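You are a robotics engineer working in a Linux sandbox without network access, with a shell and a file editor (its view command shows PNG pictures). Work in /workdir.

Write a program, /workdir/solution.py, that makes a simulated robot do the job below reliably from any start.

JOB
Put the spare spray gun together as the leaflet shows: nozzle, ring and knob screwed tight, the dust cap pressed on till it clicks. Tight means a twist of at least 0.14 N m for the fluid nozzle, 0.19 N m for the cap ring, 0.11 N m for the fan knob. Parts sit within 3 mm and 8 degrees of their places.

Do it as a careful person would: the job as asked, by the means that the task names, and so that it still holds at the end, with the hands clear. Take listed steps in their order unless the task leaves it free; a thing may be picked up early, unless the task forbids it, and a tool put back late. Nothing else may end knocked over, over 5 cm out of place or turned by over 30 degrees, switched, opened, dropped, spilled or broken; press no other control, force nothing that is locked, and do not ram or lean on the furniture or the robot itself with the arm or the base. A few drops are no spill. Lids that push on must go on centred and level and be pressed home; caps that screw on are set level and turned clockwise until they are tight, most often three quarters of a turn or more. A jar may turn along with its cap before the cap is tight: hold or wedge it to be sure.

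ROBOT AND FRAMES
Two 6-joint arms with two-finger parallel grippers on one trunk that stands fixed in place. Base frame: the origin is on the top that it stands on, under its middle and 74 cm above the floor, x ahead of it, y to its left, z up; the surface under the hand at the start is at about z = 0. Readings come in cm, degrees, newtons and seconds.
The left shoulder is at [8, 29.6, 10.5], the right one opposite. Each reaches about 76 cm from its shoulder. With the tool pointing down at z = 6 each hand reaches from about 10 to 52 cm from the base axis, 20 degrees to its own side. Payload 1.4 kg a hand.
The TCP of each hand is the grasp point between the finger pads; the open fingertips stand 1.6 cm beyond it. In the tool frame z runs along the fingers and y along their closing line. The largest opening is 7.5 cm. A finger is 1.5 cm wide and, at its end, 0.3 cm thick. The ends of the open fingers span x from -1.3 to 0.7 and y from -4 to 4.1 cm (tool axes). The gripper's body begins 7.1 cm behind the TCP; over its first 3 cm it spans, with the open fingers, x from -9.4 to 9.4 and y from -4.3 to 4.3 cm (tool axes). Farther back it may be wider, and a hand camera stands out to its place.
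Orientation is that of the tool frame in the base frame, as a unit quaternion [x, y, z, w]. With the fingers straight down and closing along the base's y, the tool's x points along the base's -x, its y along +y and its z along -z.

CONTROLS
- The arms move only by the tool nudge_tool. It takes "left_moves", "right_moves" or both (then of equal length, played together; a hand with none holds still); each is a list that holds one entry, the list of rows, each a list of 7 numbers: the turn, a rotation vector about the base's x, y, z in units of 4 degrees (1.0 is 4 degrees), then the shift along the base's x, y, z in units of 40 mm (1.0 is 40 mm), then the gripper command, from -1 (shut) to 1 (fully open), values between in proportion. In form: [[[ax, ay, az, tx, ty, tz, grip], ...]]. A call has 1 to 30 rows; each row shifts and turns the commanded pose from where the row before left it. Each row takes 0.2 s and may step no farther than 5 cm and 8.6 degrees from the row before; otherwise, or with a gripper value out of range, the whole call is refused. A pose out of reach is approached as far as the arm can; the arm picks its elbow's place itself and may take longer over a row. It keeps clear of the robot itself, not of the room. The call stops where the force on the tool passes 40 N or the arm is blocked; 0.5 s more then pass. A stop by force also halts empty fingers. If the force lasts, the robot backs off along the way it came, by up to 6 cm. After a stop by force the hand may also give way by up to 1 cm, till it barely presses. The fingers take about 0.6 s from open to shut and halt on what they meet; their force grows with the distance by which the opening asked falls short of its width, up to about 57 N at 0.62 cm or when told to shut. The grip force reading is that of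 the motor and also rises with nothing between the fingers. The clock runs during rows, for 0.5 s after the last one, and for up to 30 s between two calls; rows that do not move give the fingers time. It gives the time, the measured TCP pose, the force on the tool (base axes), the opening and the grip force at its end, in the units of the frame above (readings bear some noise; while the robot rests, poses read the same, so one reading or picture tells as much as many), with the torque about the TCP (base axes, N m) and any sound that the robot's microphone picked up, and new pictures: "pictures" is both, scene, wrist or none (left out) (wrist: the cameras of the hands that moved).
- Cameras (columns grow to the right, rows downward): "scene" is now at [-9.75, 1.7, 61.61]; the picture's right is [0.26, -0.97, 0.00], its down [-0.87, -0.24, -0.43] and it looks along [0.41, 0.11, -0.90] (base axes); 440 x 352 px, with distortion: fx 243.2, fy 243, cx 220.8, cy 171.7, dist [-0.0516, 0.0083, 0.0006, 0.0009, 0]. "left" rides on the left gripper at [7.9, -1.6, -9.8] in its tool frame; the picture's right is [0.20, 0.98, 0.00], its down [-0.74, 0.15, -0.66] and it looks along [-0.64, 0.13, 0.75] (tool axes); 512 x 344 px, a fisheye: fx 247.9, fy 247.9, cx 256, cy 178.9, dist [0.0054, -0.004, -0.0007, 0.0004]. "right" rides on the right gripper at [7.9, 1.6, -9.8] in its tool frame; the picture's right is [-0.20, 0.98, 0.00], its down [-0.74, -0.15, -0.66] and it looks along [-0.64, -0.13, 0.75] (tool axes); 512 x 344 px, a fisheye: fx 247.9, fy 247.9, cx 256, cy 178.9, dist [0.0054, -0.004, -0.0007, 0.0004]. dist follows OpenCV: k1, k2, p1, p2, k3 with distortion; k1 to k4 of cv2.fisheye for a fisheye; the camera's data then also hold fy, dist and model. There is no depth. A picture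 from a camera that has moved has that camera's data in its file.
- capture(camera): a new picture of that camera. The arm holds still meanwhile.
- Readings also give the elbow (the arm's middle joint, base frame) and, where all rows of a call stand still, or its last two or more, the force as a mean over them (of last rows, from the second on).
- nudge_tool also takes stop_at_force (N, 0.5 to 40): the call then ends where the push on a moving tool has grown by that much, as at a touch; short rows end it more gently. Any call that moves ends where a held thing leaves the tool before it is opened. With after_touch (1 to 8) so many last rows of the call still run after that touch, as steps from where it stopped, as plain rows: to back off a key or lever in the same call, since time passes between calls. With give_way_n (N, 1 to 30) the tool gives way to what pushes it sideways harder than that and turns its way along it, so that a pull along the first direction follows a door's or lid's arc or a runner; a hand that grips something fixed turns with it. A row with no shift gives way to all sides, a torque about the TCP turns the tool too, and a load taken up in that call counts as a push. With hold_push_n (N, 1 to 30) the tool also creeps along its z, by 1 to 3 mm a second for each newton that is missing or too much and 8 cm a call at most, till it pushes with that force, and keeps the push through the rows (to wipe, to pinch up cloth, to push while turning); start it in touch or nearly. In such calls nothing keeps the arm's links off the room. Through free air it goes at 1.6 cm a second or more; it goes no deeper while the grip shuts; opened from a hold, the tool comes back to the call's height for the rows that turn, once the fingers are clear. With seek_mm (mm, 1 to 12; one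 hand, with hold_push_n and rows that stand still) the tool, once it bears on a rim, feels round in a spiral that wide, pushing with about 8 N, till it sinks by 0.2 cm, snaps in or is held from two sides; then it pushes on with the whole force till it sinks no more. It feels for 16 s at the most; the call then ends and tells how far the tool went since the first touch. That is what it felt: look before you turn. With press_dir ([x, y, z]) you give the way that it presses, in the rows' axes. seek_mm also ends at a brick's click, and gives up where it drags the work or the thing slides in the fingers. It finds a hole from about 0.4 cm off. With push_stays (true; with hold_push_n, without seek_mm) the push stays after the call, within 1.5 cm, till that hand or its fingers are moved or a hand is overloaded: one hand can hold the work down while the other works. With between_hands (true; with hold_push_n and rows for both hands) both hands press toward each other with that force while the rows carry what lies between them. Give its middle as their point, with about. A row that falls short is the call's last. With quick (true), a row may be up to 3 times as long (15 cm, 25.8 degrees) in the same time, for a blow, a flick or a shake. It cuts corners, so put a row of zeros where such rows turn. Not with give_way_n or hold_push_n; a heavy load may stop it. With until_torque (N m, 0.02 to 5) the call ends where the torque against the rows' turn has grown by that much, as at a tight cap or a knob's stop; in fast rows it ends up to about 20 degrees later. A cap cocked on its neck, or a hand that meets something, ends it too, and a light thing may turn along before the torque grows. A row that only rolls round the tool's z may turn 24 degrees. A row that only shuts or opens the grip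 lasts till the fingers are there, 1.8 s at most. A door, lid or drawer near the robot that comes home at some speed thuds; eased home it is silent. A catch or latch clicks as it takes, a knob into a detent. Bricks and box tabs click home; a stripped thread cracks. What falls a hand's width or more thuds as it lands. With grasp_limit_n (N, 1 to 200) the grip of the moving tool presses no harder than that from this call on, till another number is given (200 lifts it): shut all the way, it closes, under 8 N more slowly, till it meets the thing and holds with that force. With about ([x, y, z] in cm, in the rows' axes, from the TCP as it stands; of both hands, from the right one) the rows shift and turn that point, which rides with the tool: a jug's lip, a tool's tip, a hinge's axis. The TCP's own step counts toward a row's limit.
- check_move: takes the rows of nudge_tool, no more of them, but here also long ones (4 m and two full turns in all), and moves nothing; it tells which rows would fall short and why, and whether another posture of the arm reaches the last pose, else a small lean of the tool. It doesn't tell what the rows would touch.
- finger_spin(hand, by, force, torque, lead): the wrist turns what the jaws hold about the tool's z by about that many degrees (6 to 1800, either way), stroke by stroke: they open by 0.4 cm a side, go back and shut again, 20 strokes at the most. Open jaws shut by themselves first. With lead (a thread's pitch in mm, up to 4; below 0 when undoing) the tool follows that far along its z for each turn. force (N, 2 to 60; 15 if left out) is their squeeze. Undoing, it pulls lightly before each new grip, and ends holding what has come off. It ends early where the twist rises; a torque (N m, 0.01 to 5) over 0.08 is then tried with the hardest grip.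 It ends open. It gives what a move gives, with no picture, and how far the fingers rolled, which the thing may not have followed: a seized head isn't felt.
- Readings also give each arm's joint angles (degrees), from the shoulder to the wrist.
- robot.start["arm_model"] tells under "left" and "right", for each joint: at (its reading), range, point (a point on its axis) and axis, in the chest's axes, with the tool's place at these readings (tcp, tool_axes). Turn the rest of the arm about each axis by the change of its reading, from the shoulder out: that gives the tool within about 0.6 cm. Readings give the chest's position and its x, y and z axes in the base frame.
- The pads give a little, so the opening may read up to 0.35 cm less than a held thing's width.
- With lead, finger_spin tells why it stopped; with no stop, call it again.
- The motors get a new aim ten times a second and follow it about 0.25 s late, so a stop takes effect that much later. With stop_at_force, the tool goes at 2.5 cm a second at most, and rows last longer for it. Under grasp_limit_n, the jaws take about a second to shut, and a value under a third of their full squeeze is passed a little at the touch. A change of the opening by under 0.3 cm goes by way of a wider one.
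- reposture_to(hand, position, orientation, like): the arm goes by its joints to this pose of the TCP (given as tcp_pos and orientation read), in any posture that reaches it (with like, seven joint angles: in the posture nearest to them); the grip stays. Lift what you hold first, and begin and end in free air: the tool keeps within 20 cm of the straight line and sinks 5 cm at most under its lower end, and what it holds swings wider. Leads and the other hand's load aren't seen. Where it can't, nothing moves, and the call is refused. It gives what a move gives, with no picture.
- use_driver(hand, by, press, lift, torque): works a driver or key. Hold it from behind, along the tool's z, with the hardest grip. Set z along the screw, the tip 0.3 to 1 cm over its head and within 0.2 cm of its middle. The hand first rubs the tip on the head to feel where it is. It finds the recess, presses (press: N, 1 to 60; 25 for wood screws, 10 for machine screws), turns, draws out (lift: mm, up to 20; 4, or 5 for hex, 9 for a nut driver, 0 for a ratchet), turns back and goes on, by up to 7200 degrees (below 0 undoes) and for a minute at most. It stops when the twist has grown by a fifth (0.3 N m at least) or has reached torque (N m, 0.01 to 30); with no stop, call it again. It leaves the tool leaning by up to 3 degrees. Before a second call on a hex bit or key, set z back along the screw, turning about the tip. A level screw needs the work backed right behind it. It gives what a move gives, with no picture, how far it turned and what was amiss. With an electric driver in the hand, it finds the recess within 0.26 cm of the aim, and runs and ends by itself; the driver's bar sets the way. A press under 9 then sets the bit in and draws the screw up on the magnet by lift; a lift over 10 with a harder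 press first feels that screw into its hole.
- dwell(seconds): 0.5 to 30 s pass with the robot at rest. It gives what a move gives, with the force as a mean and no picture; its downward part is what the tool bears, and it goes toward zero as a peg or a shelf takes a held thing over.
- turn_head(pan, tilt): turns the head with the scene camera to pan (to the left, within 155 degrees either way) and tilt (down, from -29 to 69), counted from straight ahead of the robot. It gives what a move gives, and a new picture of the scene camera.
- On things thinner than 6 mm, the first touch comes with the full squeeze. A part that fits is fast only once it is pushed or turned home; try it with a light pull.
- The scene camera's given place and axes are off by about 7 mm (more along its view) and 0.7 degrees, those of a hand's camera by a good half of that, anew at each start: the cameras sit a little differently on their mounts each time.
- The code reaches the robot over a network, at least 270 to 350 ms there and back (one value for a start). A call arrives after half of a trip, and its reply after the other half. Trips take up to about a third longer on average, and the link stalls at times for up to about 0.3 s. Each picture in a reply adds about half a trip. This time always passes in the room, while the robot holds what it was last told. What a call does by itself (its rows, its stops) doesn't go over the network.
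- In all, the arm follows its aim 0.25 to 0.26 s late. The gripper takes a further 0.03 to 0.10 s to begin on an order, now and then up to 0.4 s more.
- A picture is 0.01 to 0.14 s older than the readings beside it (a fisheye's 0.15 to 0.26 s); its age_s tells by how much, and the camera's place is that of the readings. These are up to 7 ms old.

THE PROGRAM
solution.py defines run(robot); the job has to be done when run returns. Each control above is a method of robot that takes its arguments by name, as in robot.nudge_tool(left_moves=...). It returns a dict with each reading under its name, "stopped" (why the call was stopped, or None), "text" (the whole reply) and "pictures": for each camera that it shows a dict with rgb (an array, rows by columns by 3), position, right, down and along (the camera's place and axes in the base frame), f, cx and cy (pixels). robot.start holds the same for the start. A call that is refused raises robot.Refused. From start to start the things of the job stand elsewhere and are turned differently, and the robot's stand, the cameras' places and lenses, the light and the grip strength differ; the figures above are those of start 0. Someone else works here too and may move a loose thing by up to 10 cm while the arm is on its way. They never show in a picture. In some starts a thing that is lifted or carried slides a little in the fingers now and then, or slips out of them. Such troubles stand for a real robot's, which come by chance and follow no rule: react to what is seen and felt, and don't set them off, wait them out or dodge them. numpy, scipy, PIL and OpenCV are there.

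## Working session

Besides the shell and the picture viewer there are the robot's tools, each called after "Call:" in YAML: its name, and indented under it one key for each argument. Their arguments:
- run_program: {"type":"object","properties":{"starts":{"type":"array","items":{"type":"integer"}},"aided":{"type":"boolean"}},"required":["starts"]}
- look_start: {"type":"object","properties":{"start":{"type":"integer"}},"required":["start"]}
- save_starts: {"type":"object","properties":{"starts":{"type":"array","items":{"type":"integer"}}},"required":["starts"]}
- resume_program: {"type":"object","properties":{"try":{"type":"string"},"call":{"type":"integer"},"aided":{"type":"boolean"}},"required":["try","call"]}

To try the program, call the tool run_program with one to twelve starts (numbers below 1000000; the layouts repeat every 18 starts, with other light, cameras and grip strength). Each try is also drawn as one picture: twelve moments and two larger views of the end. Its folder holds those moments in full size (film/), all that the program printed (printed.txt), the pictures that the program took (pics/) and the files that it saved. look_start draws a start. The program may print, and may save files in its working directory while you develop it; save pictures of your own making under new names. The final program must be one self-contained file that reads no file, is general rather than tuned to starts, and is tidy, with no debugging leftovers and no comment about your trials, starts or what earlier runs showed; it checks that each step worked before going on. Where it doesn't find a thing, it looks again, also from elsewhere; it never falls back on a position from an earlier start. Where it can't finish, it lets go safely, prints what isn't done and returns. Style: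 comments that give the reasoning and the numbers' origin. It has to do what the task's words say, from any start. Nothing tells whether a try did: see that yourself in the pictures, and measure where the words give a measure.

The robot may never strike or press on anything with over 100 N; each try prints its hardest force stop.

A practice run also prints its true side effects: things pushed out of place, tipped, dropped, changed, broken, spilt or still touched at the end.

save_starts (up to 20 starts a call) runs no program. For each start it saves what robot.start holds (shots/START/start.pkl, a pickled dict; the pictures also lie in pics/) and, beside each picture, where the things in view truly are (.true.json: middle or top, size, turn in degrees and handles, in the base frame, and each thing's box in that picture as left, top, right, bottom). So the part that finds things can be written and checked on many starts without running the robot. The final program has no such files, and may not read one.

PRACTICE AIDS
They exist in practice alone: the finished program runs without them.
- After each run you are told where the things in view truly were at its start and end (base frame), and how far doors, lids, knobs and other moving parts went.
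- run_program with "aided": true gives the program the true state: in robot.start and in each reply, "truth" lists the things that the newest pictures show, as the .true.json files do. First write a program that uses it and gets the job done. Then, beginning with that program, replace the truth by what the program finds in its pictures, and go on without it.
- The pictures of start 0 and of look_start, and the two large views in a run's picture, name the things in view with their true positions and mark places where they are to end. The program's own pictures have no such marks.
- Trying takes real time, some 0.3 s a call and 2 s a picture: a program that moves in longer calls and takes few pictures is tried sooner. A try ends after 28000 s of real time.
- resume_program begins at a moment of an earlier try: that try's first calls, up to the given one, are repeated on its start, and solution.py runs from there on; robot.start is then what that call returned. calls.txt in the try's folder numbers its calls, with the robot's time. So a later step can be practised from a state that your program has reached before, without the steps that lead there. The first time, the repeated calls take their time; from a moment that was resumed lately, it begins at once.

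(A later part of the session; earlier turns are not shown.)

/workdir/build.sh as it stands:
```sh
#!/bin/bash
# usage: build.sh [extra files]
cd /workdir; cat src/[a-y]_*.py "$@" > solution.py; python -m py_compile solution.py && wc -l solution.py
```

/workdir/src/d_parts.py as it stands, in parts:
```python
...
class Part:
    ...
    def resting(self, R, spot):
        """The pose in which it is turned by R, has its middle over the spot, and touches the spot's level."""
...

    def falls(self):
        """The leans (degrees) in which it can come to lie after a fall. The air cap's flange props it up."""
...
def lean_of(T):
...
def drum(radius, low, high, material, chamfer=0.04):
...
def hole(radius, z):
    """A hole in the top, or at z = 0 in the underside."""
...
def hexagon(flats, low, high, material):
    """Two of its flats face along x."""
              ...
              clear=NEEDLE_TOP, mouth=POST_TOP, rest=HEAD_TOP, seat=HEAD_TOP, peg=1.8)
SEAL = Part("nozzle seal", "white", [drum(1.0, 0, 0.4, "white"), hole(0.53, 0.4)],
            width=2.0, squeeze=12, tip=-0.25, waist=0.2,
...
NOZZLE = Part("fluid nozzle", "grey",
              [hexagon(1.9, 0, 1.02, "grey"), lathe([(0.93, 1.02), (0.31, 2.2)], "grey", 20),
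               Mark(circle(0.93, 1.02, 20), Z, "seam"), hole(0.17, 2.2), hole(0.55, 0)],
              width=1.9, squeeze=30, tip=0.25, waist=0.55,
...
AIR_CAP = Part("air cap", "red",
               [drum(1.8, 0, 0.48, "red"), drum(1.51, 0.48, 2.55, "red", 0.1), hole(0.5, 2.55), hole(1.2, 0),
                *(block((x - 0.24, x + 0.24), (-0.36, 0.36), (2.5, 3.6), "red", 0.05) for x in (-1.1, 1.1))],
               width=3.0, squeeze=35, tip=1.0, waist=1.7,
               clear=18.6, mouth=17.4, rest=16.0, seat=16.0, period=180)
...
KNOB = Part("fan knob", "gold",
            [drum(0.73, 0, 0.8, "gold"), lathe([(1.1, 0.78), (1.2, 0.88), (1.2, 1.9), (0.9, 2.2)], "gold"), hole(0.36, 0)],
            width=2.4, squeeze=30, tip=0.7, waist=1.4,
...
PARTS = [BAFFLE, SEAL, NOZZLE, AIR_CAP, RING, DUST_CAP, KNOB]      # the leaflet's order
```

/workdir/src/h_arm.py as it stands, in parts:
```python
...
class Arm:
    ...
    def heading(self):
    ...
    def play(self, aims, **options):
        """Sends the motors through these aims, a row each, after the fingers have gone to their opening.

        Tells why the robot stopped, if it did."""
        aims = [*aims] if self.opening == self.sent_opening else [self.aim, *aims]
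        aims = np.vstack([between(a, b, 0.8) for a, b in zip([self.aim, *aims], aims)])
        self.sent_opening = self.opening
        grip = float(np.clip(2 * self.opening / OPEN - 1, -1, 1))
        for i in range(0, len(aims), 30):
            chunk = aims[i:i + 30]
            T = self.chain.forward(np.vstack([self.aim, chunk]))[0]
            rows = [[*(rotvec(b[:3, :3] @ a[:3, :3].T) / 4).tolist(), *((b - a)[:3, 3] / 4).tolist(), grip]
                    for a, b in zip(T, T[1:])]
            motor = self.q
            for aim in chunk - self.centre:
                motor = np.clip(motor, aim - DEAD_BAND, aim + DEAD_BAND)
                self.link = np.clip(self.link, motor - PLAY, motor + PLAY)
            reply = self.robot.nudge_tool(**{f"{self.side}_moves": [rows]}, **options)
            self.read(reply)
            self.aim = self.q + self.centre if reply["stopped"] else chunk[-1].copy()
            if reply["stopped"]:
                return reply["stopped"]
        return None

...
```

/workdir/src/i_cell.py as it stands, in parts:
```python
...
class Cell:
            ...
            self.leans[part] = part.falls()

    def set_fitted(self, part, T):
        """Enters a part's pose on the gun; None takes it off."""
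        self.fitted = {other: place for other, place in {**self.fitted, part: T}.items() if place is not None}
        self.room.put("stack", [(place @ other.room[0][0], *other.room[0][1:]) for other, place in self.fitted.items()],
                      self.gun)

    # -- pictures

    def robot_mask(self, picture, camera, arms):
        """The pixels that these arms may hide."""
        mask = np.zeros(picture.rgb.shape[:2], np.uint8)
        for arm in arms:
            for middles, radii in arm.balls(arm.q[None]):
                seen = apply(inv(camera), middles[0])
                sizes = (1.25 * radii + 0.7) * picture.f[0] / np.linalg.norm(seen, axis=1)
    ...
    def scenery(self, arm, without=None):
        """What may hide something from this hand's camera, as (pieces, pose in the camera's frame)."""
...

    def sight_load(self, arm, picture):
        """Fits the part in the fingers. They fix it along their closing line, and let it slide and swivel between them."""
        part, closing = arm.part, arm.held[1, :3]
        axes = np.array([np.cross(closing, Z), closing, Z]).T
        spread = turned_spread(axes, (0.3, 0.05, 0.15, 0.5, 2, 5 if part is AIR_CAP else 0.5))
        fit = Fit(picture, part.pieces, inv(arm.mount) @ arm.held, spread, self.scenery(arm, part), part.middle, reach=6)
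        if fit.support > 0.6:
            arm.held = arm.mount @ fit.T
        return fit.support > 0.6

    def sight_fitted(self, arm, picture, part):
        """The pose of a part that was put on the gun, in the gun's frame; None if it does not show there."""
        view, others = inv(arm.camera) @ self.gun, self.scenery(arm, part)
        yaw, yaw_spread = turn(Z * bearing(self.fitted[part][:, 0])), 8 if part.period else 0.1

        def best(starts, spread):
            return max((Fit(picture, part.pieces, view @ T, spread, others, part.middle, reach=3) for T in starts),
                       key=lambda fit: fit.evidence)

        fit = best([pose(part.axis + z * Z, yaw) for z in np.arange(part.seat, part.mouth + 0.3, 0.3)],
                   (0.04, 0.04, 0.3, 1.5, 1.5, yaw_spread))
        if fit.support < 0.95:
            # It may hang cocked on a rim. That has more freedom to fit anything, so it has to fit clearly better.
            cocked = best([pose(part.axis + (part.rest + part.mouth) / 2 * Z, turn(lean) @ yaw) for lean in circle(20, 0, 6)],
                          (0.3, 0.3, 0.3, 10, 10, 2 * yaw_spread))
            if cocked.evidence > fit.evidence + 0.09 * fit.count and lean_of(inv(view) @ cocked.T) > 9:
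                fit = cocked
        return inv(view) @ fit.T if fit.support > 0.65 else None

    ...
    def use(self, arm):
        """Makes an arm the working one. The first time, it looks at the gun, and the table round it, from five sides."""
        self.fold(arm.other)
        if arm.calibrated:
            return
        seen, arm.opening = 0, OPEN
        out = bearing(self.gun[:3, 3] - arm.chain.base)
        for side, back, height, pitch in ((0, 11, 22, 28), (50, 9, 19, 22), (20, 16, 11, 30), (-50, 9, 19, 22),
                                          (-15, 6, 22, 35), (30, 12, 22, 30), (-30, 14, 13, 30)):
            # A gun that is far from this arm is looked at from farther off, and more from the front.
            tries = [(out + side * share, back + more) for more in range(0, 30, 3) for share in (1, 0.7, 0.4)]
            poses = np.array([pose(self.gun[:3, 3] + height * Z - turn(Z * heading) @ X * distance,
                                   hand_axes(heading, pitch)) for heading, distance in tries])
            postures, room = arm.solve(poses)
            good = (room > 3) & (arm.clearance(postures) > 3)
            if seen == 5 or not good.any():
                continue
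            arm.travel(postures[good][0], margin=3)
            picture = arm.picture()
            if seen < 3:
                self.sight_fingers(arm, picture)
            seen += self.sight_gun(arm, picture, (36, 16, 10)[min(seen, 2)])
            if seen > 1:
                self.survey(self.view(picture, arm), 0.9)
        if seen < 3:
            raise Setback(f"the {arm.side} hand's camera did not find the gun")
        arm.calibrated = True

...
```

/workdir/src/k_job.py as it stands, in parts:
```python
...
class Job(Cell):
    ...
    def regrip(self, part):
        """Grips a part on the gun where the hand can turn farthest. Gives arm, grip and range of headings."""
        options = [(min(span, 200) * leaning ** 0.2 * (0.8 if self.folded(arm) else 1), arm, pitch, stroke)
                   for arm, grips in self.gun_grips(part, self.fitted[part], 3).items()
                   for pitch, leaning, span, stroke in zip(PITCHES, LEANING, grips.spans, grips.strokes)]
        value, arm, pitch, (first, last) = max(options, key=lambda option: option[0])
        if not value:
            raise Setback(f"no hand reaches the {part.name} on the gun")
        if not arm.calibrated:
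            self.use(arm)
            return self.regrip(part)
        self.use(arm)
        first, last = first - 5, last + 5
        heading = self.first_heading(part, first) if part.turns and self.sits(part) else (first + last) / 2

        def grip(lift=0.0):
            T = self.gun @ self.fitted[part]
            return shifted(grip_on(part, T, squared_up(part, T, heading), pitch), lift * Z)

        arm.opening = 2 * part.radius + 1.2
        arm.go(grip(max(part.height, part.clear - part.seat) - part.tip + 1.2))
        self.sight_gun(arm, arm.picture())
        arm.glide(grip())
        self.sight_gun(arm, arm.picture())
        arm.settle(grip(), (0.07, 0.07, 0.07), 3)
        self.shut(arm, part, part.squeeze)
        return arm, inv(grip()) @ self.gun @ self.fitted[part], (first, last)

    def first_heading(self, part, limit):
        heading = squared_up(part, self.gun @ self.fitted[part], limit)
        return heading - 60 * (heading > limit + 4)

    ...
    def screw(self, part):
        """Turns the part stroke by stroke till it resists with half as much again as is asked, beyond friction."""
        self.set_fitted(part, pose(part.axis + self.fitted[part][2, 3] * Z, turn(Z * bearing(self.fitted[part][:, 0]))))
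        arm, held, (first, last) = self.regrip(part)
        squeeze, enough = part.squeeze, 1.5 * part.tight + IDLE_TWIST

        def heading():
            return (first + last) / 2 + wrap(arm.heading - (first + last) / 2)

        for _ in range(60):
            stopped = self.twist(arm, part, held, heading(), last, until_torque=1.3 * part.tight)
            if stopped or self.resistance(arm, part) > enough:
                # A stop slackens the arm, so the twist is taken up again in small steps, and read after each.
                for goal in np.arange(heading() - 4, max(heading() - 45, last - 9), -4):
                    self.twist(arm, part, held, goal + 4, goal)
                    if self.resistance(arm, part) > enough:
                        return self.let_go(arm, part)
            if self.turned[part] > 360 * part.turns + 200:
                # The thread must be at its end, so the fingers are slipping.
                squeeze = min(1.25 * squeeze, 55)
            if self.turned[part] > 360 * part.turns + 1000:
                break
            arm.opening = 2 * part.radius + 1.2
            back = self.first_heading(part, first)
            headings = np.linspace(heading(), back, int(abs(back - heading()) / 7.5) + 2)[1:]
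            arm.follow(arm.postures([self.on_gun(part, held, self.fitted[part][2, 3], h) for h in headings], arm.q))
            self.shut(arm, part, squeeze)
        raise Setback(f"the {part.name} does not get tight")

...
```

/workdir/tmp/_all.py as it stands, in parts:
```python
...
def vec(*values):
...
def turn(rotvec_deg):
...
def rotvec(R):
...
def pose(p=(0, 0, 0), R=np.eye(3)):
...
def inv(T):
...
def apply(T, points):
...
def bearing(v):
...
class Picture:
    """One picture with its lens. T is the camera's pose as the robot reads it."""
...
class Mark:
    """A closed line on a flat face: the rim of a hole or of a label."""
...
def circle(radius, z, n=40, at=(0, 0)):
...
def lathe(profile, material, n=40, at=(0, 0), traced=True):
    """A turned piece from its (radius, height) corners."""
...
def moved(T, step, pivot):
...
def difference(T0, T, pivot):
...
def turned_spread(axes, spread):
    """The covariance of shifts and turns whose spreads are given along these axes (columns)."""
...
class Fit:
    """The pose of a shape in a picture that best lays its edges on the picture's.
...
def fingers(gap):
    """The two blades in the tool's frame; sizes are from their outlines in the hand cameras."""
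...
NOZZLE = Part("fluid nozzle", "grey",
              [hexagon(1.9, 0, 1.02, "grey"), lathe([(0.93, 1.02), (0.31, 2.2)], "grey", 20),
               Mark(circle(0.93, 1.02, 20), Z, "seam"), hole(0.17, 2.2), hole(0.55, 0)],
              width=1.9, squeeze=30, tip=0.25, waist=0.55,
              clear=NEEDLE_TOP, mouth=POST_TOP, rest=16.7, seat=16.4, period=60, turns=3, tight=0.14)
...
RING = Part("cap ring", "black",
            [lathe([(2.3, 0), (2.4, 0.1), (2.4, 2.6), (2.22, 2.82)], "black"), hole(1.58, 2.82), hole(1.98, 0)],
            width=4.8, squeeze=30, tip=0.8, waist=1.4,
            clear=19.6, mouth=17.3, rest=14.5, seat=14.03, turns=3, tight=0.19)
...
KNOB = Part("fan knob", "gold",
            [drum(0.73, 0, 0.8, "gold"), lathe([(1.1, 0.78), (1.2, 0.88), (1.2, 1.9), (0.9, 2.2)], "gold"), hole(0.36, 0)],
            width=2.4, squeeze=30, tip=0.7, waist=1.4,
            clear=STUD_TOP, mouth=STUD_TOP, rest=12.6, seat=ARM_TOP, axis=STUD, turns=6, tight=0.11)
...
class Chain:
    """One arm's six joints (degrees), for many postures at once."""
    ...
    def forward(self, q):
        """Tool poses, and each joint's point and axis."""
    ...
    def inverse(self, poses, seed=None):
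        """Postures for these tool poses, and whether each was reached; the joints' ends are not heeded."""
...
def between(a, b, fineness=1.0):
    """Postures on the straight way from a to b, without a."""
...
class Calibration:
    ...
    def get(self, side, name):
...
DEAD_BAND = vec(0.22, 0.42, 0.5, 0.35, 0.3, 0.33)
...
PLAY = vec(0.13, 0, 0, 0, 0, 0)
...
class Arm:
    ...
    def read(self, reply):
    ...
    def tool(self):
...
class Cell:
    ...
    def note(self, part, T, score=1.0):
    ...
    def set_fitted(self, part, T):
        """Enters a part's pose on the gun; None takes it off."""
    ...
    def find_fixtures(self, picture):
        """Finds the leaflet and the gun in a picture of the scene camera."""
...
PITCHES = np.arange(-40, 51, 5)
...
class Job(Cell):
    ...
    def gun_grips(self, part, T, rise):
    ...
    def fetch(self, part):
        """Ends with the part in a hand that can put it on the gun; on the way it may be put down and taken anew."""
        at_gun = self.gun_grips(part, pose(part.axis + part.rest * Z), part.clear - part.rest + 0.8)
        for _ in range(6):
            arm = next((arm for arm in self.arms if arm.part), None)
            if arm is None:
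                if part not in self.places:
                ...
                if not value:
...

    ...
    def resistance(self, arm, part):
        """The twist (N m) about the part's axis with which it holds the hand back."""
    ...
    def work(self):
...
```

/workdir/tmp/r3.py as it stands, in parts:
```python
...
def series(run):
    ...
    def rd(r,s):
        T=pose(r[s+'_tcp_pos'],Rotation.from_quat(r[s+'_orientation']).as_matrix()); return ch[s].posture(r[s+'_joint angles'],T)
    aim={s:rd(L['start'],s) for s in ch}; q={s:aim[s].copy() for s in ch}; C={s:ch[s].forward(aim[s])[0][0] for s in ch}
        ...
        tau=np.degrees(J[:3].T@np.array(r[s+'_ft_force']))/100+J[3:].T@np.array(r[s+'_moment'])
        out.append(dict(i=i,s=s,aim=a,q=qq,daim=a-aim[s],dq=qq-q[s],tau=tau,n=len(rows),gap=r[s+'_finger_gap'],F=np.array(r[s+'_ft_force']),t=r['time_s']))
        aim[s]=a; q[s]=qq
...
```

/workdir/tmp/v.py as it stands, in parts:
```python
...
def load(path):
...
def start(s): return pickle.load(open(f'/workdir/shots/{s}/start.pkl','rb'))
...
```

```bash
cd /workdir && python - <<'E'
p='src/i_cell.py'; s=open(p).read()
old=s[s.index("    def sight_load("):s.index("    def sight_fitted(")]
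new='''    def sight_load(self, arm, picture):
        """Fits the part in the fingers. They fix it along their closing line, and let it slide and swivel between them."""
        part, closing, others = arm.part, arm.held[1, :3], self.scenery(arm, arm.part)
        axes = np.array([np.cross(closing, Z), closing, Z]).T
        spread = turned_spread(axes, (0.4, 0.05, 0.3, 0.5, 3, 8 if part is AIR_CAP else 0.5))
        known = inv(arm.mount) @ arm.held

        def fitted_from(change):
            return Fit(picture, part.pieces, moved(known, change, part.middle), spread, others, part.middle, reach=5)

        fit = fitted_from(np.zeros(6))
        changes = [np.r_[0, 0, 0, Z * spin] for spin in (-60, -30, 30, 60, 90) if part is AIR_CAP]
        if fit.support < 0.85:
            changes += [np.r_[axes @ (ahead, 0, up), closing * swivel]
                        for ahead, up in ((0, 0), (0, -0.4), (0, -0.8), (0, 0.4), (0.4, 0), (-0.4, 0)) for swivel in (0, -14, 14)]
        other = max(map(fitted_from, changes), key=lambda fit: fit.evidence, default=fit)
        if other.evidence > fit.evidence + 0.05 * fit.count:
            fit = other
        if fit.support < 0.6:
            return False
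        # Its distance comes from its size in the picture, to about 1 mm; while it stays put, the looks are averaged.
        change = difference(known, fit.T, part.middle)
        stayed = np.linalg.norm(change[:3]) < 0.25 and np.linalg.norm(change[3:]) < 4
        arm.held = arm.mount @ moved(known, change * (0.5 if stayed else 1), part.middle)
        return True

'''
s=s.replace(old,new); open(p,'w').write(s)
p='src/d_parts.py'; s=open(p).read()
s=s.replace('[drum(1.0, 0, 0.4, "white"), hole(0.53, 0.4)]','[drum(0.986, 0, 0.4, "white"), hole(0.523, 0.4)]')
s=s.replace('''[hexagon(1.9, 0, 1.02, "grey"), lathe([(0.93, 1.02), (0.31, 2.2)], "grey", 20),
               Mark(circle(0.93, 1.02, 20), Z, "seam"), hole(0.17, 2.2), hole(0.55, 0)]''','''[hexagon(1.915, 0, 1.03, "grey"), lathe([(0.937, 1.03), (0.31, 2.215)], "grey", 20),
               Mark(circle(0.937, 1.03, 20), Z, "seam"), hole(0.17, 2.215), hole(0.55, 0)]''')
s=s.replace('[drum(0.73, 0, 0.8, "gold"), lathe([(1.1, 0.78), (1.2, 0.88), (1.2, 1.9), (0.9, 2.2)], "gold"), hole(0.36, 0)]','[drum(0.735, 0, 0.8, "gold"), lathe([(1.1, 0.78), (1.21, 0.88), (1.21, 1.91), (0.9, 2.21)], "gold"),\n             hole(0.36, 0)]')
open(p,'w').write(s)
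E
cd tmp; python i4.py
cat > dev.py <<'E'


# ================= development wrapper
import pickle, time, traceback, functools
DEV = dict(globals().get("DEV", {}))
class Logged:
    def __init__(self, robot):
        self._r, self.start, self.Refused, self.log = robot, robot.start, robot.Refused, []
        self.t = 0
    def __getattr__(self, name):
        f = getattr(self._r, name)
        def call(**kw):
            r = f(**kw); self.log.append((name, kw, r)); self.t = r.get("time_s", self.t); return r
        return call
    def save(self, extra=None):
        def slim(r):
            r = dict(r); r['pictures'] = {k: {**v, 'rgb': cv2.imencode('.png', np.ascontiguousarray(v['rgb']))[1]} for k, v in (r.get('pictures') or {}).items()}
            return r
        pickle.dump(dict(start=slim(self.start), calls=[(n, kw, slim(r)) for n, kw, r in self.log], extra=extra), open('log.pkl', 'wb'))

_J = [None]
def say(*a):
    r = _J[0].robot
    with open("dbg.txt", "a") as f:
        _print(f"[{len(r.log)} {r.t:.0f}s]", *a, file=f)
_print = print
def print(*a):
    say("PRINT", *a); _print(*a)

def truth(name):
    r = _J[0].robot
    for _, _, rep in r.log[::-1] + [(0, 0, r.start)]:
        t = rep.get("truth") or []
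        for x in (t["things"] if isinstance(t, dict) else t):
            if x["name"] == name:
                return f"TRUE {x['centre']} foot {x['foot_top_z'][0]} yaw {x['yaw']} tilt {x['tilt']}"
    return ""

def pstr(T, part):
    return "None" if T is None else f"{apply(T, part.middle)} foot {T[2,3]:.2f} lean {lean_of(T):.0f} yaw {bearing(T[:,0]):.0f}"

class Dev(Job):
    shots = []
    def keep(self, arm, what, part, **k):
        self.shots.append(dict(call=len(self.robot.log), side=arm.side, what=what, part=part and part.name, tool=arm.tool, mount=arm.mount,
                               gun=self.gun, held=arm.held, place=self.places.get(part), gap=arm.gap,
                               fitted={p.name: T for p, T in self.fitted.items()}) | k)
    def off(self, arm, part, held):
        D = inv(self.gun) @ arm.tool @ held
        h = turn(Z * (arm.heading - bearing(self.gun[:, 0])))
        return f"fwd,side,z {(D[:3, 3] - part.axis) @ h} lean {np.degrees(D[:3, 2] @ h)[:2]} yaw {bearing(D[:, 0]):.0f} F {arm.force} gap {arm.gap}"
    def use(self, arm):
        was = arm.calibrated; super().use(arm)
        if not was: say("calibrated", arm.side, "gun", self.calibration.x[:3], {p.name[-5:]: (T[:2, 3].round(0).tolist(), round(float(self.sure[p]), 2)) for p, T in self.places.items()})
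    def plan_pick(self, part, T, at_gun):
        r = super().plan_pick(part, T, at_gun); say("  plan", part.name, f"{r[0]:.2g}", r[1].side, f"heading {r[2]:.0f} pitch {r[3]}", pstr(T, part)); return r
    def search(self, part):
        say("search", part.name); super().search(part); say("  found", pstr(self.places[part], part), round(self.sure[part], 2), truth(part.name))
    def take(self, arm, part, heading, pitch):
        self._arm = arm; say("take", part.name); super().take(arm, part, heading, pitch)
    def sight_part(self, view, part, radius):
        s, T = super().sight_part(view, part, radius); self.keep(self._arm, "table", part, place=self.places[part] if T is None else T)
        say(f"  look {s:.2f}", pstr(T, part), truth(part.name)); return s, T
    def sight_gun(self, arm, picture, reach=6):
        before = inv(arm.tool) @ self.gun; ok = super().sight_gun(arm, picture, reach)
        d = difference(before, inv(arm.tool) @ self.gun, 17 * Z)
        if not ok or np.abs(d[:3]).max() > 0.15: say("  gun", ok, d)
        return ok
    def sight_load(self, arm, picture):
        before = arm.held; ok = super().sight_load(arm, picture); self.keep(arm, "held", arm.part)
        say("  load", ok, "change", difference(before, arm.held, arm.part.middle), self.off(arm, arm.part, arm.held) if arm.tool[2, 3] > 11 else arm.gap, truth(arm.part.name)); return ok
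    def sight_fitted(self, arm, picture, part):
        T = super().sight_fitted(arm, picture, part)
        self.keep(arm, "after", part, **({} if T is None else dict(fitted={p.name: t for p, t in (self.fitted | {part: T}).items()})))
        say("  sits", part.name, pstr(T, part), truth(part.name)); return T
    def height(self, arm, held):
        line = self.off(arm, arm.part, held)
        if line != getattr(self, "_line", ""): say("    sink", line)
        self._line = line
        return super().height(arm, held)
    def shut(self, arm, part, squeeze):
        try: super().shut(arm, part, squeeze)
        finally:
            if part not in self.fitted or abs(arm.gap - part.width) > 0.2: say("  shut", arm.gap, squeeze, "F", arm.force)
    def put_down(self, arm, at_gun):
        part = arm.part; say("put down", part.name); super().put_down(arm, at_gun); say("  at", pstr(self.places[part], part))
    def regrip(self, part):
        r = super().regrip(part); say("regrip", part.name, r[0].side, "pitch", round(lean_of(r[1]) - 180), np.round(r[2]), "gap", r[0].gap); return r
    def take_off(self, part):
        say("take off", part.name); super().take_off(part)
    def twist(self, arm, part, held, first, last, **o):
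        r = super().twist(arm, part, held, first, last, **o)
        say(f"  twist {first:.0f}>{last:.0f} at {arm.heading:.0f} total {self.turned[part]:.0f} M {self.resistance(arm, part):.2f}", self.off(arm, part, held), r or "", arm.sounds); return r
    def press(self, part):
        try: super().press(part)
        finally: say("  sounds", [a.sounds for a in self.arms])

def run(robot):
    np.set_printoptions(precision=2, suppress=True, linewidth=250)
    robot = Logged(robot)
    job = _J[0] = globals().get("Trial", Dev)(robot)
    try:
        job.work()
    except Exception:
        say(traceback.format_exc()); _print(traceback.format_exc()[-400:])
    say("end"); _print("time", robot.t, "calls", len(robot.log))
    robot.save(job.shots)
E
cd ..; ./build.sh tmp/dev.py
```

```text
air baffle   over  12 mean fwd,side,z [0.06 0.02 0.06] sd [0.04 0.05 0.02]
air baffle   on    12 mean fwd,side,z [-0.07 -0.01  0.04] sd [0.15 0.05 0.06]
nozzle seal  over  11 mean fwd,side,z [ 0.11  0.01 -0.03] sd [0.08 0.04 0.02]
nozzle seal  on    10 mean fwd,side,z [ 0.09  0.02 -0.02] sd [0.09 0.04 0.05]
fluid nozzle over  9 mean fwd,side,z [0.   0.01 0.07] sd [0.07 0.06 0.03]
fluid nozzle on    8 mean fwd,side,z [-0.04 -0.02  0.06] sd [0.04 0.05 0.03]
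air cap      over  7 mean fwd,side,z [-0.   -0.04  0.05] sd [0.07 0.08 0.03]
air cap      on    2 mean fwd,side,z [0.07 0.01 0.05] sd [0.01 0.04 0.  ]
cap ring     over  6 mean fwd,side,z [0.01 0.02 0.1 ] sd [0.12 0.02 0.06]
cap ring     on    5 mean fwd,side,z [0.03 0.01 0.01] sd [0.03 0.04 0.04]
dust cap     over  5 mean fwd,side,z [-0.02  0.06  0.11] sd [0.06 0.07 0.02]
dust cap     on    5 mean fwd,side,z [-0.05  0.02  0.09] sd [0.05 0.04 0.02]
fan knob     over  4 mean fwd,side,z [-0.08 -0.04  0.1 ] sd [0.05 0.06 0.04]
fan knob     on    4 mean fwd,side,z [ 0.04 -0.05  0.03] sd [0.05 0.06 0.01]
2183 solution.py
```

```bash
cd /workdir && sed -i 's/drum(0.986, 0, 0.4, "white"), hole(0.523, 0.4)/drum(0.978, 0, 0.4, "white"), hole(0.52, 0.4)/' src/d_parts.py && cat > tmp/dry2.py <<'E'
# kinematic dry run with stubbed sight
from v import *
import time
exec(open('/workdir/tmp/dev.py').read())
os.chdir('/tmp')
BY={p.name:p for p in PARTS}
class Rb:
    class Refused(Exception): pass
    def __init__(s,n):
        s.start=start(n); s.c={h:Chain(s.start,h) for h in('left','right')}
        s.things={t['name']:t for m in (n,n+18,n+36) for f in glob.glob(f'/workdir/shots/{m}/pics/000_*.true.json') for t in json.load(open(f))['things']}
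        s.q={h:c.at.copy() for h,c in s.c.items()}; s.g={h:7.5 for h in s.c}; s.n=0; s.rows=0; s.width=2
    def reply(s):
        r=dict(s.start); r['stopped']=None; r['time_s']=s.n*0.95+s.rows*.2; r['pictures']={}; r['heard']='snap'
        for h,c in s.c.items():
            T=c.forward(s.q[h])[0][0]; r[h+'_tcp_pos']=T[:3,3]; r[h+'_orientation']=Rotation.from_matrix(T[:3,:3]).as_quat(); r[h+'_joint angles']=np.insert(s.q[h],2,0); r[h+'_finger_gap']=s.g[h]
        return r
    def capture(s,camera): s.n+=1; return dict(pictures={camera:s.start['pictures'][camera]})
    def nudge_tool(s,**k):
        s.n+=1
        for h,c in s.c.items():
            for row in k.get(h+'_moves',[[]])[0]:
                row=np.array(row); s.rows+=1; assert np.linalg.norm(row[:3])*4<=8.6 and np.linalg.norm(row[3:6])*4<=5,row
                T=c.forward(s.q[h])[0][0]; T=pose(T[:3,3]+row[3:6]*4,turn(row[:3]*4)@T[:3,:3])
                q,m=c.inverse(T,s.q[h]); s.q[h]=q[0]; s.g[h]=(row[6]+1)*3.75 or s.width
                if not m[0] or (q[0]<c.low).any() or (q[0]>c.high).any(): say('LIMIT',h,q)
        return s.reply()
DEAD_BAND*=1e-3; PLAY*=1e-3
LEAN=float(os.environ.get('LEAN',0)); rnd=np.random.default_rng(1)
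class Stub(Job):
    def survey(s,view,trust=1):
        if s.sure: return
        for p in PARTS:
            t=s.robot._r.things.get(p.name)
            if t is None: s.set_fitted(p,pose(p.axis+p.seat*Z)); say('skipped',p.name); continue
            lean=LEAN and (p.falls()[1:][:1+(LEAN>100)] or [0])[-1]
            s.note(p,p.resting(turn(Z*t['yaw'])@turn(Y*lean),vec(*t['centre'][:2],p.peg)))
    def view(s,*a): return None
    def sight_part(s,v,part,r): return 1,s.places[part]
    def sight_gun(s,*a): return True
    def sight_fingers(s,*a): return True
    def sight_load(s,*a): return True
    def sight_fitted(s,arm,pic,part): return pose(part.axis+part.seat*Z,s.fitted[part][:3,:3])
    def shut(s,arm,part,sq): s.robot._r.width=part.width-0.1; super().shut(arm,part,sq)
    def resistance(s,arm,part): return 1.0*(s.turned[part]>360*part.turns)
class Trial(Dev,Stub): pass
Logged.save=lambda *a:None
for n in sys.argv[1:]:
    open('dbg.txt','w'); t=time.time(); r=Rb(int(n)); _p=_print; _print=lambda *a:None; run(r); _print=_p
    L=open('dbg.txt').read(); open(f'/workdir/tmp/dry_{n}.txt','w').write(L)
    _print(n,'calls',r.n,'time',round(r.reply()['time_s']),'cpu',round(time.time()-t),'relays',L.count('put down'),'limits',L.count('LIMIT'),[l.split('PRINT ')[1] for l in L.split('\n') if 'PRINT' in l and 'is on' not in l][:4], L[-600:] if 'Traceback' in L else '',flush=True)
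E
cd tmp && python dry2.py 7 && cut -c1-170 dry_7.txt | grep -v "sink\|look\|load" | head -70
```

```text
Traceback (most recent call last):
  File "<string>", line 103, in run
  File "/workdir/tmp/_all.py", line 2068, in work
    if self.persist(self.look_round, tries=3):
       ~~~~~~~~~~~~^^^^^^^^^^^^^^^^^^^^^^^^^^
  File "/workdir/tmp/_all.py", line 2052, in persist
    step(*arguments)
    ~~~~^^^^^^^^^^^^
  File "/workdir/tmp/_all.py", line 1499, in look_round
    self.use(min(self.arms, key=lambda arm: flat_distance(arm.chain.base, self.gun[:3, 3])))
    ~~~~~~~~^^^^^^^^^^^^^^^^^^^^^^^^^^^^^^^^^^^^^^^^^^^^^^^^^^^^^^^^^^^^^^^^^^^^^^^^^^^^^^^^
  File "<string>", line 54, in use
  File "<string>", line 25, in say
TypeError: <lambda>() got an unexpected keyword argument 'file'

During handling of the above exception, another exception occurred:

Traceback (most recent call last):
  File "/workdir/tmp/dry2.py", line 49, in <module>
    open('dbg.txt','w'); t=time.time(); r=Rb(int(n)); _p=_print; _print=lambda *a:None; run(r); _print=_p
                                                                                        ~~~^^^
  File "<string>", line 105, in run
  File "<string>", line 25, in say
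TypeError: <lambda>() got an unexpected keyword argument 'file'
```

```bash
cd /workdir/tmp && sed -i "s/_print=lambda \*a:None;/_print=lambda *a,**k:_p(*a,**k) if k else None;/" dry2.py && python dry2.py 7 && cut -c1-170 dry_7.txt | grep -v "sink\|look\|load" | head -70; wc -l ../src/* _all.py | tail -2;  awk 'END{print NR}' ../src/a_geom.py
```

```text
the air baffle is on
the nozzle seal is on
the fluid nozzle is on
the air cap is on
the cap ring is on
the dust cap is on
the fan knob is on
the gun is put together
7 calls 343 time 921 cpu 15 relays 0 limits 0 [] 
[13 33s] calibrated left gun [24.79  3.1  -0.28] {'affle': ([26.0, 27.0], 1.0), ' seal': ([27.0, 21.0], 1.0), 'ozzle': ([38.0, 12.0], 1.0), 'r cap': ([42.0, -31.0], 1.0),
[13 33s]   plan air baffle 0.97 left heading -48 pitch 20 [26.2 27.3  2.2] foot 1.80 lean 0 yaw -81
[13 33s] take air baffle
[20 45s]   shut 3.4 20 F [-0.2 -0.1  0. ]
[37 74s]   sits air baffle [ 0.  -0.  15.6] foot 15.20 lean 0 yaw -88 
[37 74s]   plan nozzle seal 1 left heading -13 pitch 20 [27.1 21.2  2. ] foot 1.80 lean 0 yaw -81
[37 74s] take nozzle seal
[44 88s]   shut 1.9 12 F [-0.2 -0.1  0. ]
[60 114s]   sits nozzle seal [ 0.  -0.  16.2] foot 16.00 lean 0 yaw -123 
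[60 114s]   plan fluid nozzle 0.99 left heading -53 pitch 20 [38.1  12.1   1.11] foot 0.00 lean 0 yaw -83
[60 114s] take fluid nozzle
[67 126s]   shut 1.7999999999999998 30 F [-0.2 -0.1  0. ]
[79 150s]   twist -15>-105 at -105 total 90 M 0.00 fwd,side,z [-0.    0.   16.45] lean [-0.04 -0.09] yaw -135 F [-0.2 -0.1  0. ] gap 1.7999999999999998  snapsnapsnapsnaps
[83 155s]   sits fluid nozzle [ 0.    0.   17.51] foot 16.40 lean 0 yaw -135 
[88 165s] regrip fluid nozzle left pitch -35 [   5. -115.] gap 1.7999999999999998
[89 169s]   twist -45>-115 at -115 total 160 M 0.00 fwd,side,z [-0.    0.01 16.15] lean [-0.08 -0.08] yaw 155 F [-0.2 -0.1  0. ] gap 1.7999999999999998  snapsnapsnapsnaps
[92 182s]   twist 5>-115 at -115 total 280 M 0.00 fwd,side,z [-0.01  0.01 16.16] lean [-0.07 -0.16] yaw 155 F [-0.2 -0.1  0. ] gap 1.7999999999999998  snapsnapsnapsnapsna
[95 196s]   twist 5>-115 at -115 total 400 M 0.00 fwd,side,z [-0.01  0.02 16.16] lean [-0.11 -0.16] yaw 155 F [-0.2 -0.1  0. ] gap 1.7999999999999998  snapsnapsnapsnapsna
[98 210s]   twist 5>-115 at -115 total 520 M 0.00 fwd,side,z [-0.01  0.02 16.17] lean [-0.15 -0.15] yaw 155 F [-0.2 -0.1  0. ] gap 1.7999999999999998  snapsnapsnapsnapsna
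[101 224s]   twist 5>-115 at -115 total 640 M 0.00 fwd,side,z [-0.01  0.02 16.17] lean [-0.19 -0.15] yaw 155 F [-0.2 -0.1  0. ] gap 1.7999999999999998  snapsnapsnapsnapsn
[104 238s]   twist 5>-115 at -115 total 760 M 0.00 fwd,side,z [-0.    0.02 16.18] lean [-0.23 -0.14] yaw 155 F [-0.2 -0.1  0. ] gap 1.7999999999999998  snapsnapsnapsnapsn
[107 251s]   twist 5>-115 at -115 total 880 M 0.00 fwd,side,z [-0.    0.03 16.18] lean [-0.27 -0.14] yaw 155 F [-0.2 -0.1  0. ] gap 1.7999999999999998  snapsnapsnapsnapsn
[110 265s]   twist 5>-115 at -115 total 1000 M 0.00 fwd,side,z [-0.    0.03 16.18] lean [-0.31 -0.14] yaw 155 F [-0.2 -0.1  0. ] gap 1.7999999999999998  snapsnapsnapsnaps
[113 279s]   twist 5>-115 at -115 total 1120 M 1.00 fwd,side,z [-0.    0.03 16.19] lean [-0.35 -0.13] yaw 155 F [-0.2 -0.1  0. ] gap 1.7999999999999998  snapsnapsnapsnaps
[114 280s]   twist -115>-119 at -119 total 1124 M 1.00 fwd,side,z [-0.    0.03 16.19] lean [-0.35 -0.14] yaw 151 F [-0.2 -0.1  0. ] gap 1.7999999999999998  snapsnapsnapsn
[118 285s]   sits fluid nozzle [ 0.    0.   17.51] foot 16.40 lean 0 yaw -89 
[118 285s]   plan air cap 0.79 right heading 13 pitch 25 [ 42.2 -31.4   1.8] foot 0.00 lean 0 yaw -123
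[129 314s] calibrated right gun [24.79  3.1  -0.28] {'r cap': ([42.0, -31.0], 1.0), ' ring': ([24.0, -20.0], 1.0), 't cap': ([15.0, -8.0], 1.0), ' knob': ([31.0, -30.0], 
[129 314s]   plan air cap 0.99 right heading 13 pitch 25 [ 42.2 -31.4   1.8] foot 0.00 lean 0 yaw -123
[129 314s] take air cap
[136 328s]   shut 2.9 35 F [ 0.   0.5 -0.6]
[152 355s]   sits air cap [ 0.   0.  17.8] foot 16.00 lean 0 yaw -89 
[152 355s]   plan cap ring 0.75 right heading 5 pitch 30 [ 23.7  -19.7    1.41] foot 0.00 lean 0 yaw 97
[152 355s] take cap ring
[159 369s]   shut 4.7 30 F [ 0.   0.5 -0.6]
[174 401s]   twist 100>15 at 15 total 85 M 0.00 fwd,side,z [-0.01 -0.01 14.26] lean [-0.13  0.01] yaw 108 F [ 0.   0.5 -0.6] gap 4.7  snapsnapsnapsnapsnapsnapsnapsnapsnap
[178 406s]   sits cap ring [ 0.    0.   15.44] foot 14.03 lean 0 yaw 108 
[183 419s] regrip cap ring right pitch -40 [125.  -5.] gap 4.7
[185 427s]   twist 125>-5 at -5 total 215 M 0.00 fwd,side,z [ 0.    0.01 13.81] lean [-0.22 -0.15] yaw -22 F [ 0.   0.5 -0.6] gap 4.7  snapsnapsnapsnapsnapsnapsnapsnapsna
[190 445s]   twist 125>-5 at -5 total 345 M 0.00 fwd,side,z [ 0.    0.02 13.82] lean [-0.28 -0.15] yaw -22 F [ 0.   0.5 -0.6] gap 4.7  snapsnapsnapsnapsnapsnapsnapsnapsna
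[195 463s]   twist 125>-5 at -5 total 475 M 0.00 fwd,side,z [ 0.01  0.02 13.82] lean [-0.34 -0.15] yaw -22 F [ 0.   0.5 -0.6] gap 4.7  snapsnapsnapsnapsnapsnapsnapsnapsna
[200 482s]   twist 125>-5 at -5 total 605 M 0.00 fwd,side,z [ 0.01  0.03 13.83] lean [-0.39 -0.15] yaw -22 F [ 0.   0.5 -0.6] gap 4.7  snapsnapsnapsnapsnapsnapsnapsnapsna
[205 500s]   twist 125>-5 at -5 total 735 M 0.00 fwd,side,z [ 0.01  0.03 13.84] lean [-0.45 -0.15] yaw -22 F [ 0.   0.5 -0.6] gap 4.7  snapsnapsnapsnapsnapsnapsnapsnapsna
[210 518s]   twist 125>-5 at -5 total 865 M 0.00 fwd,side,z [ 0.01  0.04 13.85] lean [-0.5  -0.15] yaw -22 F [ 0.   0.5 -0.6] gap 4.7  snapsnapsnapsnapsnapsnapsnapsnapsna
[215 536s]   twist 125>-5 at -5 total 995 M 0.00 fwd,side,z [ 0.01  0.04 13.86] lean [-0.56 -0.15] yaw -22 F [ 0.   0.5 -0.6] gap 4.7  snapsnapsnapsnapsnapsnapsnapsnapsna
[220 554s]   twist 125>-5 at -5 total 1125 M 1.00 fwd,side,z [ 0.01  0.04 13.86] lean [-0.62 -0.16] yaw -22 F [ 0.   0.5 -0.6] gap 4.7  snapsnapsnapsnapsnapsnapsnapsnapsn
[221 556s]   twist -5>-9 at -9 total 1129 M 1.00 fwd,side,z [ 0.01  0.05 13.86] lean [-0.62 -0.18] yaw -26 F [ 0.   0.5 -0.6] gap 4.7  snapsnapsnapsnapsnapsnapsnapsnapsna
[225 561s]   sits cap ring [ 0.    0.   15.44] foot 14.03 lean 0 yaw 144 
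[225 561s]   plan dust cap 0.98 right heading 41 pitch 25 [15.4  -8.4   1.73] foot 0.00 lean 0 yaw 4
[225 561s] take dust cap
[232 575s]   shut 3.6 45 F [ 0.   0.5 -0.6]
[248 603s]   sits dust cap [ 0.    0.   18.57] foot 16.85 lean 0 yaw 23 
[253 614s] regrip dust cap right pitch -50 [120.   0.] gap 3.6
[259 622s]   sits dust cap [ 0.    0.   18.57] foot 16.85 lean 0 yaw 23 
[259 622s]   sounds ['snapsnapsnapsnapsnapsnapsnapsnapsnapsnapsnapsnapsnapsnapsnapsnapsnapsnapsnapsnapsnapsnapsnapsnapsnapsnapsnapsnapsnapsnapsnapsnapsnapsnapsnapsnapsnap
[259 622s]   plan fan knob 0.98 right heading 1 pitch 25 [ 31.1 -29.7   1.1] foot 0.00 lean 0 yaw 82
[259 622s] take fan knob
[266 636s]   shut 2.3 30 F [ 0.   0.5 -0.6]
[276 658s]   twist 110>20 at 20 total 90 M 0.00 fwd,side,z [ 0.02  0.02 12.38] lean [-0.43  0.12] yaw 101 F [ 0.   0.5 -0.6] gap 2.3  snapsnapsnapsnapsnapsnapsnapsnapsnap
[280 662s]   sits fan knob [ 0.   -6.62 13.11] foot 12.00 lean 0 yaw 101 
[285 674s] regrip fan knob right pitch -35 [125.   5.] gap 2.3
[286 680s]   twist 125>5 at 5 total 210 M 0.00 fwd,side,z [ 0.01  0.06 11.83] lean [-0.63 -0.18] yaw -19 F [ 0.   0.5 -0.6] gap 2.3  snapsnapsnapsnapsnapsnapsnapsnapsnaps
[289 693s]   twist 125>5 at 5 total 330 M 0.00 fwd,side,z [ 0.02  0.07 11.84] lean [-0.67 -0.17] yaw -19 F [ 0.   0.5 -0.6] gap 2.3  snapsnapsnapsnapsnapsnapsnapsnapsnaps
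[292 707s]   twist 125>5 at 5 total 450 M 0.00 fwd,side,z [ 0.02  0.07 11.84] lean [-0.71 -0.17] yaw -19 F [ 0.   0.5 -0.6] gap 2.3  snapsnapsnapsnapsnapsnapsnapsnapsnaps
[295 720s]   twist 125>5 at 5 total 570 M 0.00 fwd,side,z [ 0.02  0.08 11.85] lean [-0.75 -0.17] yaw -19 F [ 0.   0.5 -0.6] gap 2.3  snapsnapsnapsnapsnapsnapsnapsnapsnaps
[298 734s]   twist 125>5 at 5 total 690 M 0.00 fwd,side,z [ 0.02  0.08 11.86] lean [-0.79 -0.17] yaw -19 F [ 0.   0.5 -0.6] gap 2.3  snapsnapsnapsnapsnapsnapsnapsnapsnaps
[301 747s]   twist 125>5 at 5 total 811 M 0.00 fwd,side,z [ 0.02  0.08 11.86] lean [-0.83 -0.17] yaw -19 F [ 0.   0.5 -0.6] gap 2.3  snapsnapsnapsnapsnapsnapsnapsnapsnaps
[304 761s]   twist 125>5 at 5 total 931 M 0.00 fwd,side,z [ 0.02  0.09 11.87] lean [-0.87 -0.17] yaw -19 F [ 0.   0.5 -0.6] gap 2.3  snapsnapsnapsnapsnapsnapsnapsnapsnaps
[307 774s]   twist 125>5 at 5 total 1051 M 0.00 fwd,side,z [ 0.03  0.09 11.87] lean [-0.91 -0.16] yaw -19 F [ 0.   0.5 -0.6] gap 2.3  snapsnapsnapsnapsnapsnapsnapsnapsnap
[310 788s]   twist 125>5 at 5 total 1171 M 0.00 fwd,side,z [ 0.03  0.09 11.88] lean [-0.95 -0.16] yaw -19 F [ 0.   0.5 -0.6] gap 2.3  snapsnapsnapsnapsnapsnapsnapsnapsnap
  2076 _all.py
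  4152 total
210
```

```bash
cd /workdir && grep -n "stopped" tmp/src_v1/h_arm.py; python - <<'E'
p='/workdir/src/h_arm.py'; s=open(p).read()
old=s[s.index("        aims = np.vstack([between(a, b, 0.8)"):s.index("        self.sent_opening = self.opening")]
new='''        ends = np.vstack([self.aim, aims])
        T = self.chain.forward(ends)[0]
        # A row may shift by 5 cm and turn by 8.6 degrees.
        sizes = [max(np.linalg.norm((b - a)[:3, 3]) / 4.6, np.linalg.norm(rotvec(b @ inv(a))) / 8.1) for a, b in zip(T, T[1:])]
        aims = np.vstack([np.linspace(a, b, int(size) + 2)[1:] for a, b, size in zip(ends, ends[1:], sizes)])
'''
s=s.replace(old,new); open(p,'w').write(s)
E
cd tmp; cat > p4.py <<'E'
from v import *
class R: pass
for n in (7,0,3,17,13):
    r=R(); r.start=start(n); j=Job(r); j.find_fixtures(Picture(r.start['pictures']['scene']))
    for p in (NOZZLE,RING,KNOB):
        for q in PARTS[:PARTS.index(p)+1]: j.set_fitted(q,pose(q.axis+q.seat*Z))
        for arm,g in j.gun_grips(p,j.fitted[p],3).items(): print(n,p.name[-6:],arm.side[0],g.spans[8:].astype(int))
print(PITCHES[8:],j.arms[0].chain.low,j.arms[0].chain.high)
E
python p4.py
```

```text
53:    """A motion found no way, or was stopped."""
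148:        """Sends the motors through these aims, a row each. Tells why the robot stopped, if it did."""
162:            if self.reply["stopped"]:
164:                return self.reply["stopped"]
186:        stopped = self.play(aims + aims[-1:] * rest)
187:        if stopped:
188:            raise Blocked(f"the {self.side} arm was stopped: {stopped}")
7 nozzle l [  0   0   0  70 100 120 120 130 130 130 130]
7 nozzle r [  0   0   0   0  80 100 120 120 130 130 130]
7 p ring l [  0   0  60 110 130 130 140 140 140 140 140]
7 p ring r [  0   0   0  70 110 120 130 130 140 140 140]
7 n knob l [ 0  0 55 70 50 30  0 10 15 20 25]
7 n knob r [  0   0  10  30  40  70  95 130 130 135 140]
0 nozzle l [  0   0   0  80 110 120 120 120 120 120 120]
0 nozzle r [ 0  0  0  0  0  0  0  0 50 80 90]
0 p ring l [  0   0 100 120 130 130 140 140 130 130 130]
0 p ring r [  0   0   0   0   0   0   0  10  70  90 100]
0 n knob l [ 0 90 80 65 55 35  5 35 40 45 40]
0 n knob r [  0   0   0   0   0  40  75 110 120 130 130]
3 nozzle l [  0   0   0   0   0   0   0  50  80 100 110]
3 nozzle r [  0   0   0  80 110 120 120 130 130 130 130]
3 p ring l [  0   0   0   0   0   0  10  70  90 110 110]
3 p ring r [  0   0 100 120 130 140 140 140 140 140 130]
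3 n knob l [0 0 0 0 0 0 0 0 0 0 0]
3 n knob r [ 0 70 65 55 40 30 15 45 50 55 55]
17 nozzle l [0 0 0 0 0 0 0 0 0 0 0]
17 nozzle r [  0   0   0  70 100 120 120 130 130 130 130]
17 p ring l [ 0  0  0  0  0  0  0  0  0  0 39]
17 p ring r [  0   0  70 110 130 130 140 140 140 140 140]
17 n knob l [0 0 0 0 0 0 0 0 0 0 0]
17 n knob r [ 0  0 55 55 45 30  0 30 35 40 45]
13 nozzle l [  0   0   0  70 100 120 120 130 130 130 130]
13 nozzle r [  0   0   0   0   0   0  70  90 110 120 120]
13 p ring l [  0   0  59 110 130 130 140 140 140 140 140]
13 p ring r [  0   0   0   0   0  60  90 110 120 120 130]
13 n knob l [ 0  0 49 54 54 30  5 25 30 35 35]
13 n knob r [  0   0   0  15  40  65  85 120 125 125 130]
[ 0  5 10 15 20 25 30 35 40 45 50] [-148.  -88.    2.  -88.    2. -118.] [173. 118. 175.  88. 178. 118.]
```

```bash
cd /workdir && sed -n 160,165p tmp/src_v1/h_arm.py; python - <<'E'
p='/workdir/src/k_job.py'; s=open(p).read()
s=s.replace("min(span, 200) * leaning ** 0.2 *","min(span, 130) * leaning ** 0.5 *")
s=s.replace("first, last = first - 5, last + 5","first, last = first - 3, last + 3")
s=s.replace("(heading > limit + 4)","(heading > limit + 7)")
s=s.replace("max(heading() - 45, last - 9)","max(heading() - 45, last - 5)")
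s=s.replace("for _ in range(60):","for _ in range(90):")
open(p,'w').write(s)
E
cd tmp; sed -i "s/r\['heard'\]='snap'/r['heard']='snap' if s.width==3.6 and min(s.g.values())<3.7 else None/" dry2.py; (python dry2.py 0 1 2 3 4 5 6 7 8 | grep -v "^the" > o1.txt &  cd /workdir/tmp; sed "s#os.chdir('/tmp')#os.makedirs('/tmp/b',exist_ok=True); os.chdir('/tmp/b')#" dry2.py > dry3.py; python dry3.py 9 10 11 12 13 14 15 16 17 | grep -v "^the" > o2.txt; wait); cat o1.txt o2.txt | cut -c1-300
```

```text
            self.read(self.robot.nudge_tool(**{f"{self.side}_moves": [rows]}, **options))
            self.aim = chunk[-1].copy()
            if self.reply["stopped"]:
                self.aim = self.q + self.centre
                return self.reply["stopped"]
        return None
a pose is out of the left arm's reach
0 calls 334 time 820 cpu 15 relays 0 limits 0 [] 
a pose is out of the right arm's reach
a pose is out of the right arm's reach
a pose is out of the right arm's reach
a pose is out of the right arm's reach
a pose is out of the right arm's reach
a pose is out of the right arm's reach
a pose is out of the right arm's reach
a pose is out of the right arm's reach
a pose is out of the right arm's reach
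a pose is out of the right arm's reach
a pose is out of the right arm's reach
a pose is out of the right arm's reach
a pose is out of the right arm's reach
a pose is out of the right arm's reach
a pose is out of the right arm's reach
a pose is out of the right arm's reach
a pose is out of the right arm's reach
a pose is out of the right arm's reach
a pose is out of the right arm's reach
a pose is out of the right arm's reach
not done: cap ring, dust cap, fan knob
1 calls 322 time 736 cpu 20 relays 0 limits 0 [] 
2 calls 335 time 833 cpu 16 relays 0 limits 0 [] 
a pose is out of the left arm's reach
a pose is out of the left arm's reach
a pose is out of the left arm's reach
a pose is out of the left arm's reach
a pose is out of the left arm's reach
a pose is out of the left arm's reach
a pose is out of the left arm's reach
a pose is out of the left arm's reach
a pose is out of the left arm's reach
a pose is out of the left arm's reach
not done: air cap, cap ring, dust cap, fan knob
3 calls 155 time 343 cpu 16 relays 1 limits 0 [] 
4 calls 331 time 813 cpu 14 relays 0 limits 0 [] 
5 calls 332 time 810 cpu 14 relays 0 limits 0 [] 
6 calls 331 time 811 cpu 13 relays 0 limits 0 [] 
7 calls 328 time 816 cpu 15 relays 0 limits 0 [] 
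8 calls 328 time 801 cpu 15 relays 0 limits 0 [] 
9 calls 329 time 810 cpu 15 relays 0 limits 0 [] 
10 calls 377 time 871 cpu 16 relays 0 limits 0 [] 
11 calls 310 time 781 cpu 14 relays 0 limits 0 [] 
12 calls 329 time 804 cpu 15 relays 0 limits 0 [] 
13 calls 311 time 787 cpu 14 relays 0 limits 0 [] 
a pose is out of the left arm's reach
a pose is out of the left arm's reach
a pose is out of the left arm's reach
a pose is out of the left arm's reach
a pose is out of the left arm's reach
a pose is out of the left arm's reach
a pose is out of the left arm's reach
a pose is out of the left arm's reach
a pose is out of the left arm's reach
a pose is out of the left arm's reach
not done: air cap, cap ring, dust cap, fan knob
14 calls 141 time 333 cpu 15 relays 0 limits 0 [] 
a pose is out of the left arm's reach
a pose is out of the left arm's reach
a pose is out of the left arm's reach
a pose is out of the left arm's reach
a pose is out of the left arm's reach
a pose is out of the left arm's reach
a pose is out of the left arm's reach
a pose is out of the left arm's reach
a pose is out of the left arm's reach
a pose is out of the left arm's reach
not done: cap ring, dust cap, fan knob
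15 calls 164 time 362 cpu 17 relays 0 limits 0 [] 
16 calls 333 time 816 cpu 14 relays 0 limits 0 [] 
17 calls 406 time 909 cpu 18 relays 1 limits 0 [] 
```

```bash
cd /workdir/tmp; for n in 1 3 14 15 0; do echo == $n; grep -m1 -B5 "out of the" dry_$n.txt | cut -c1-200; done
```

```text
== 1
== 3
== 14
== 15
== 0
```

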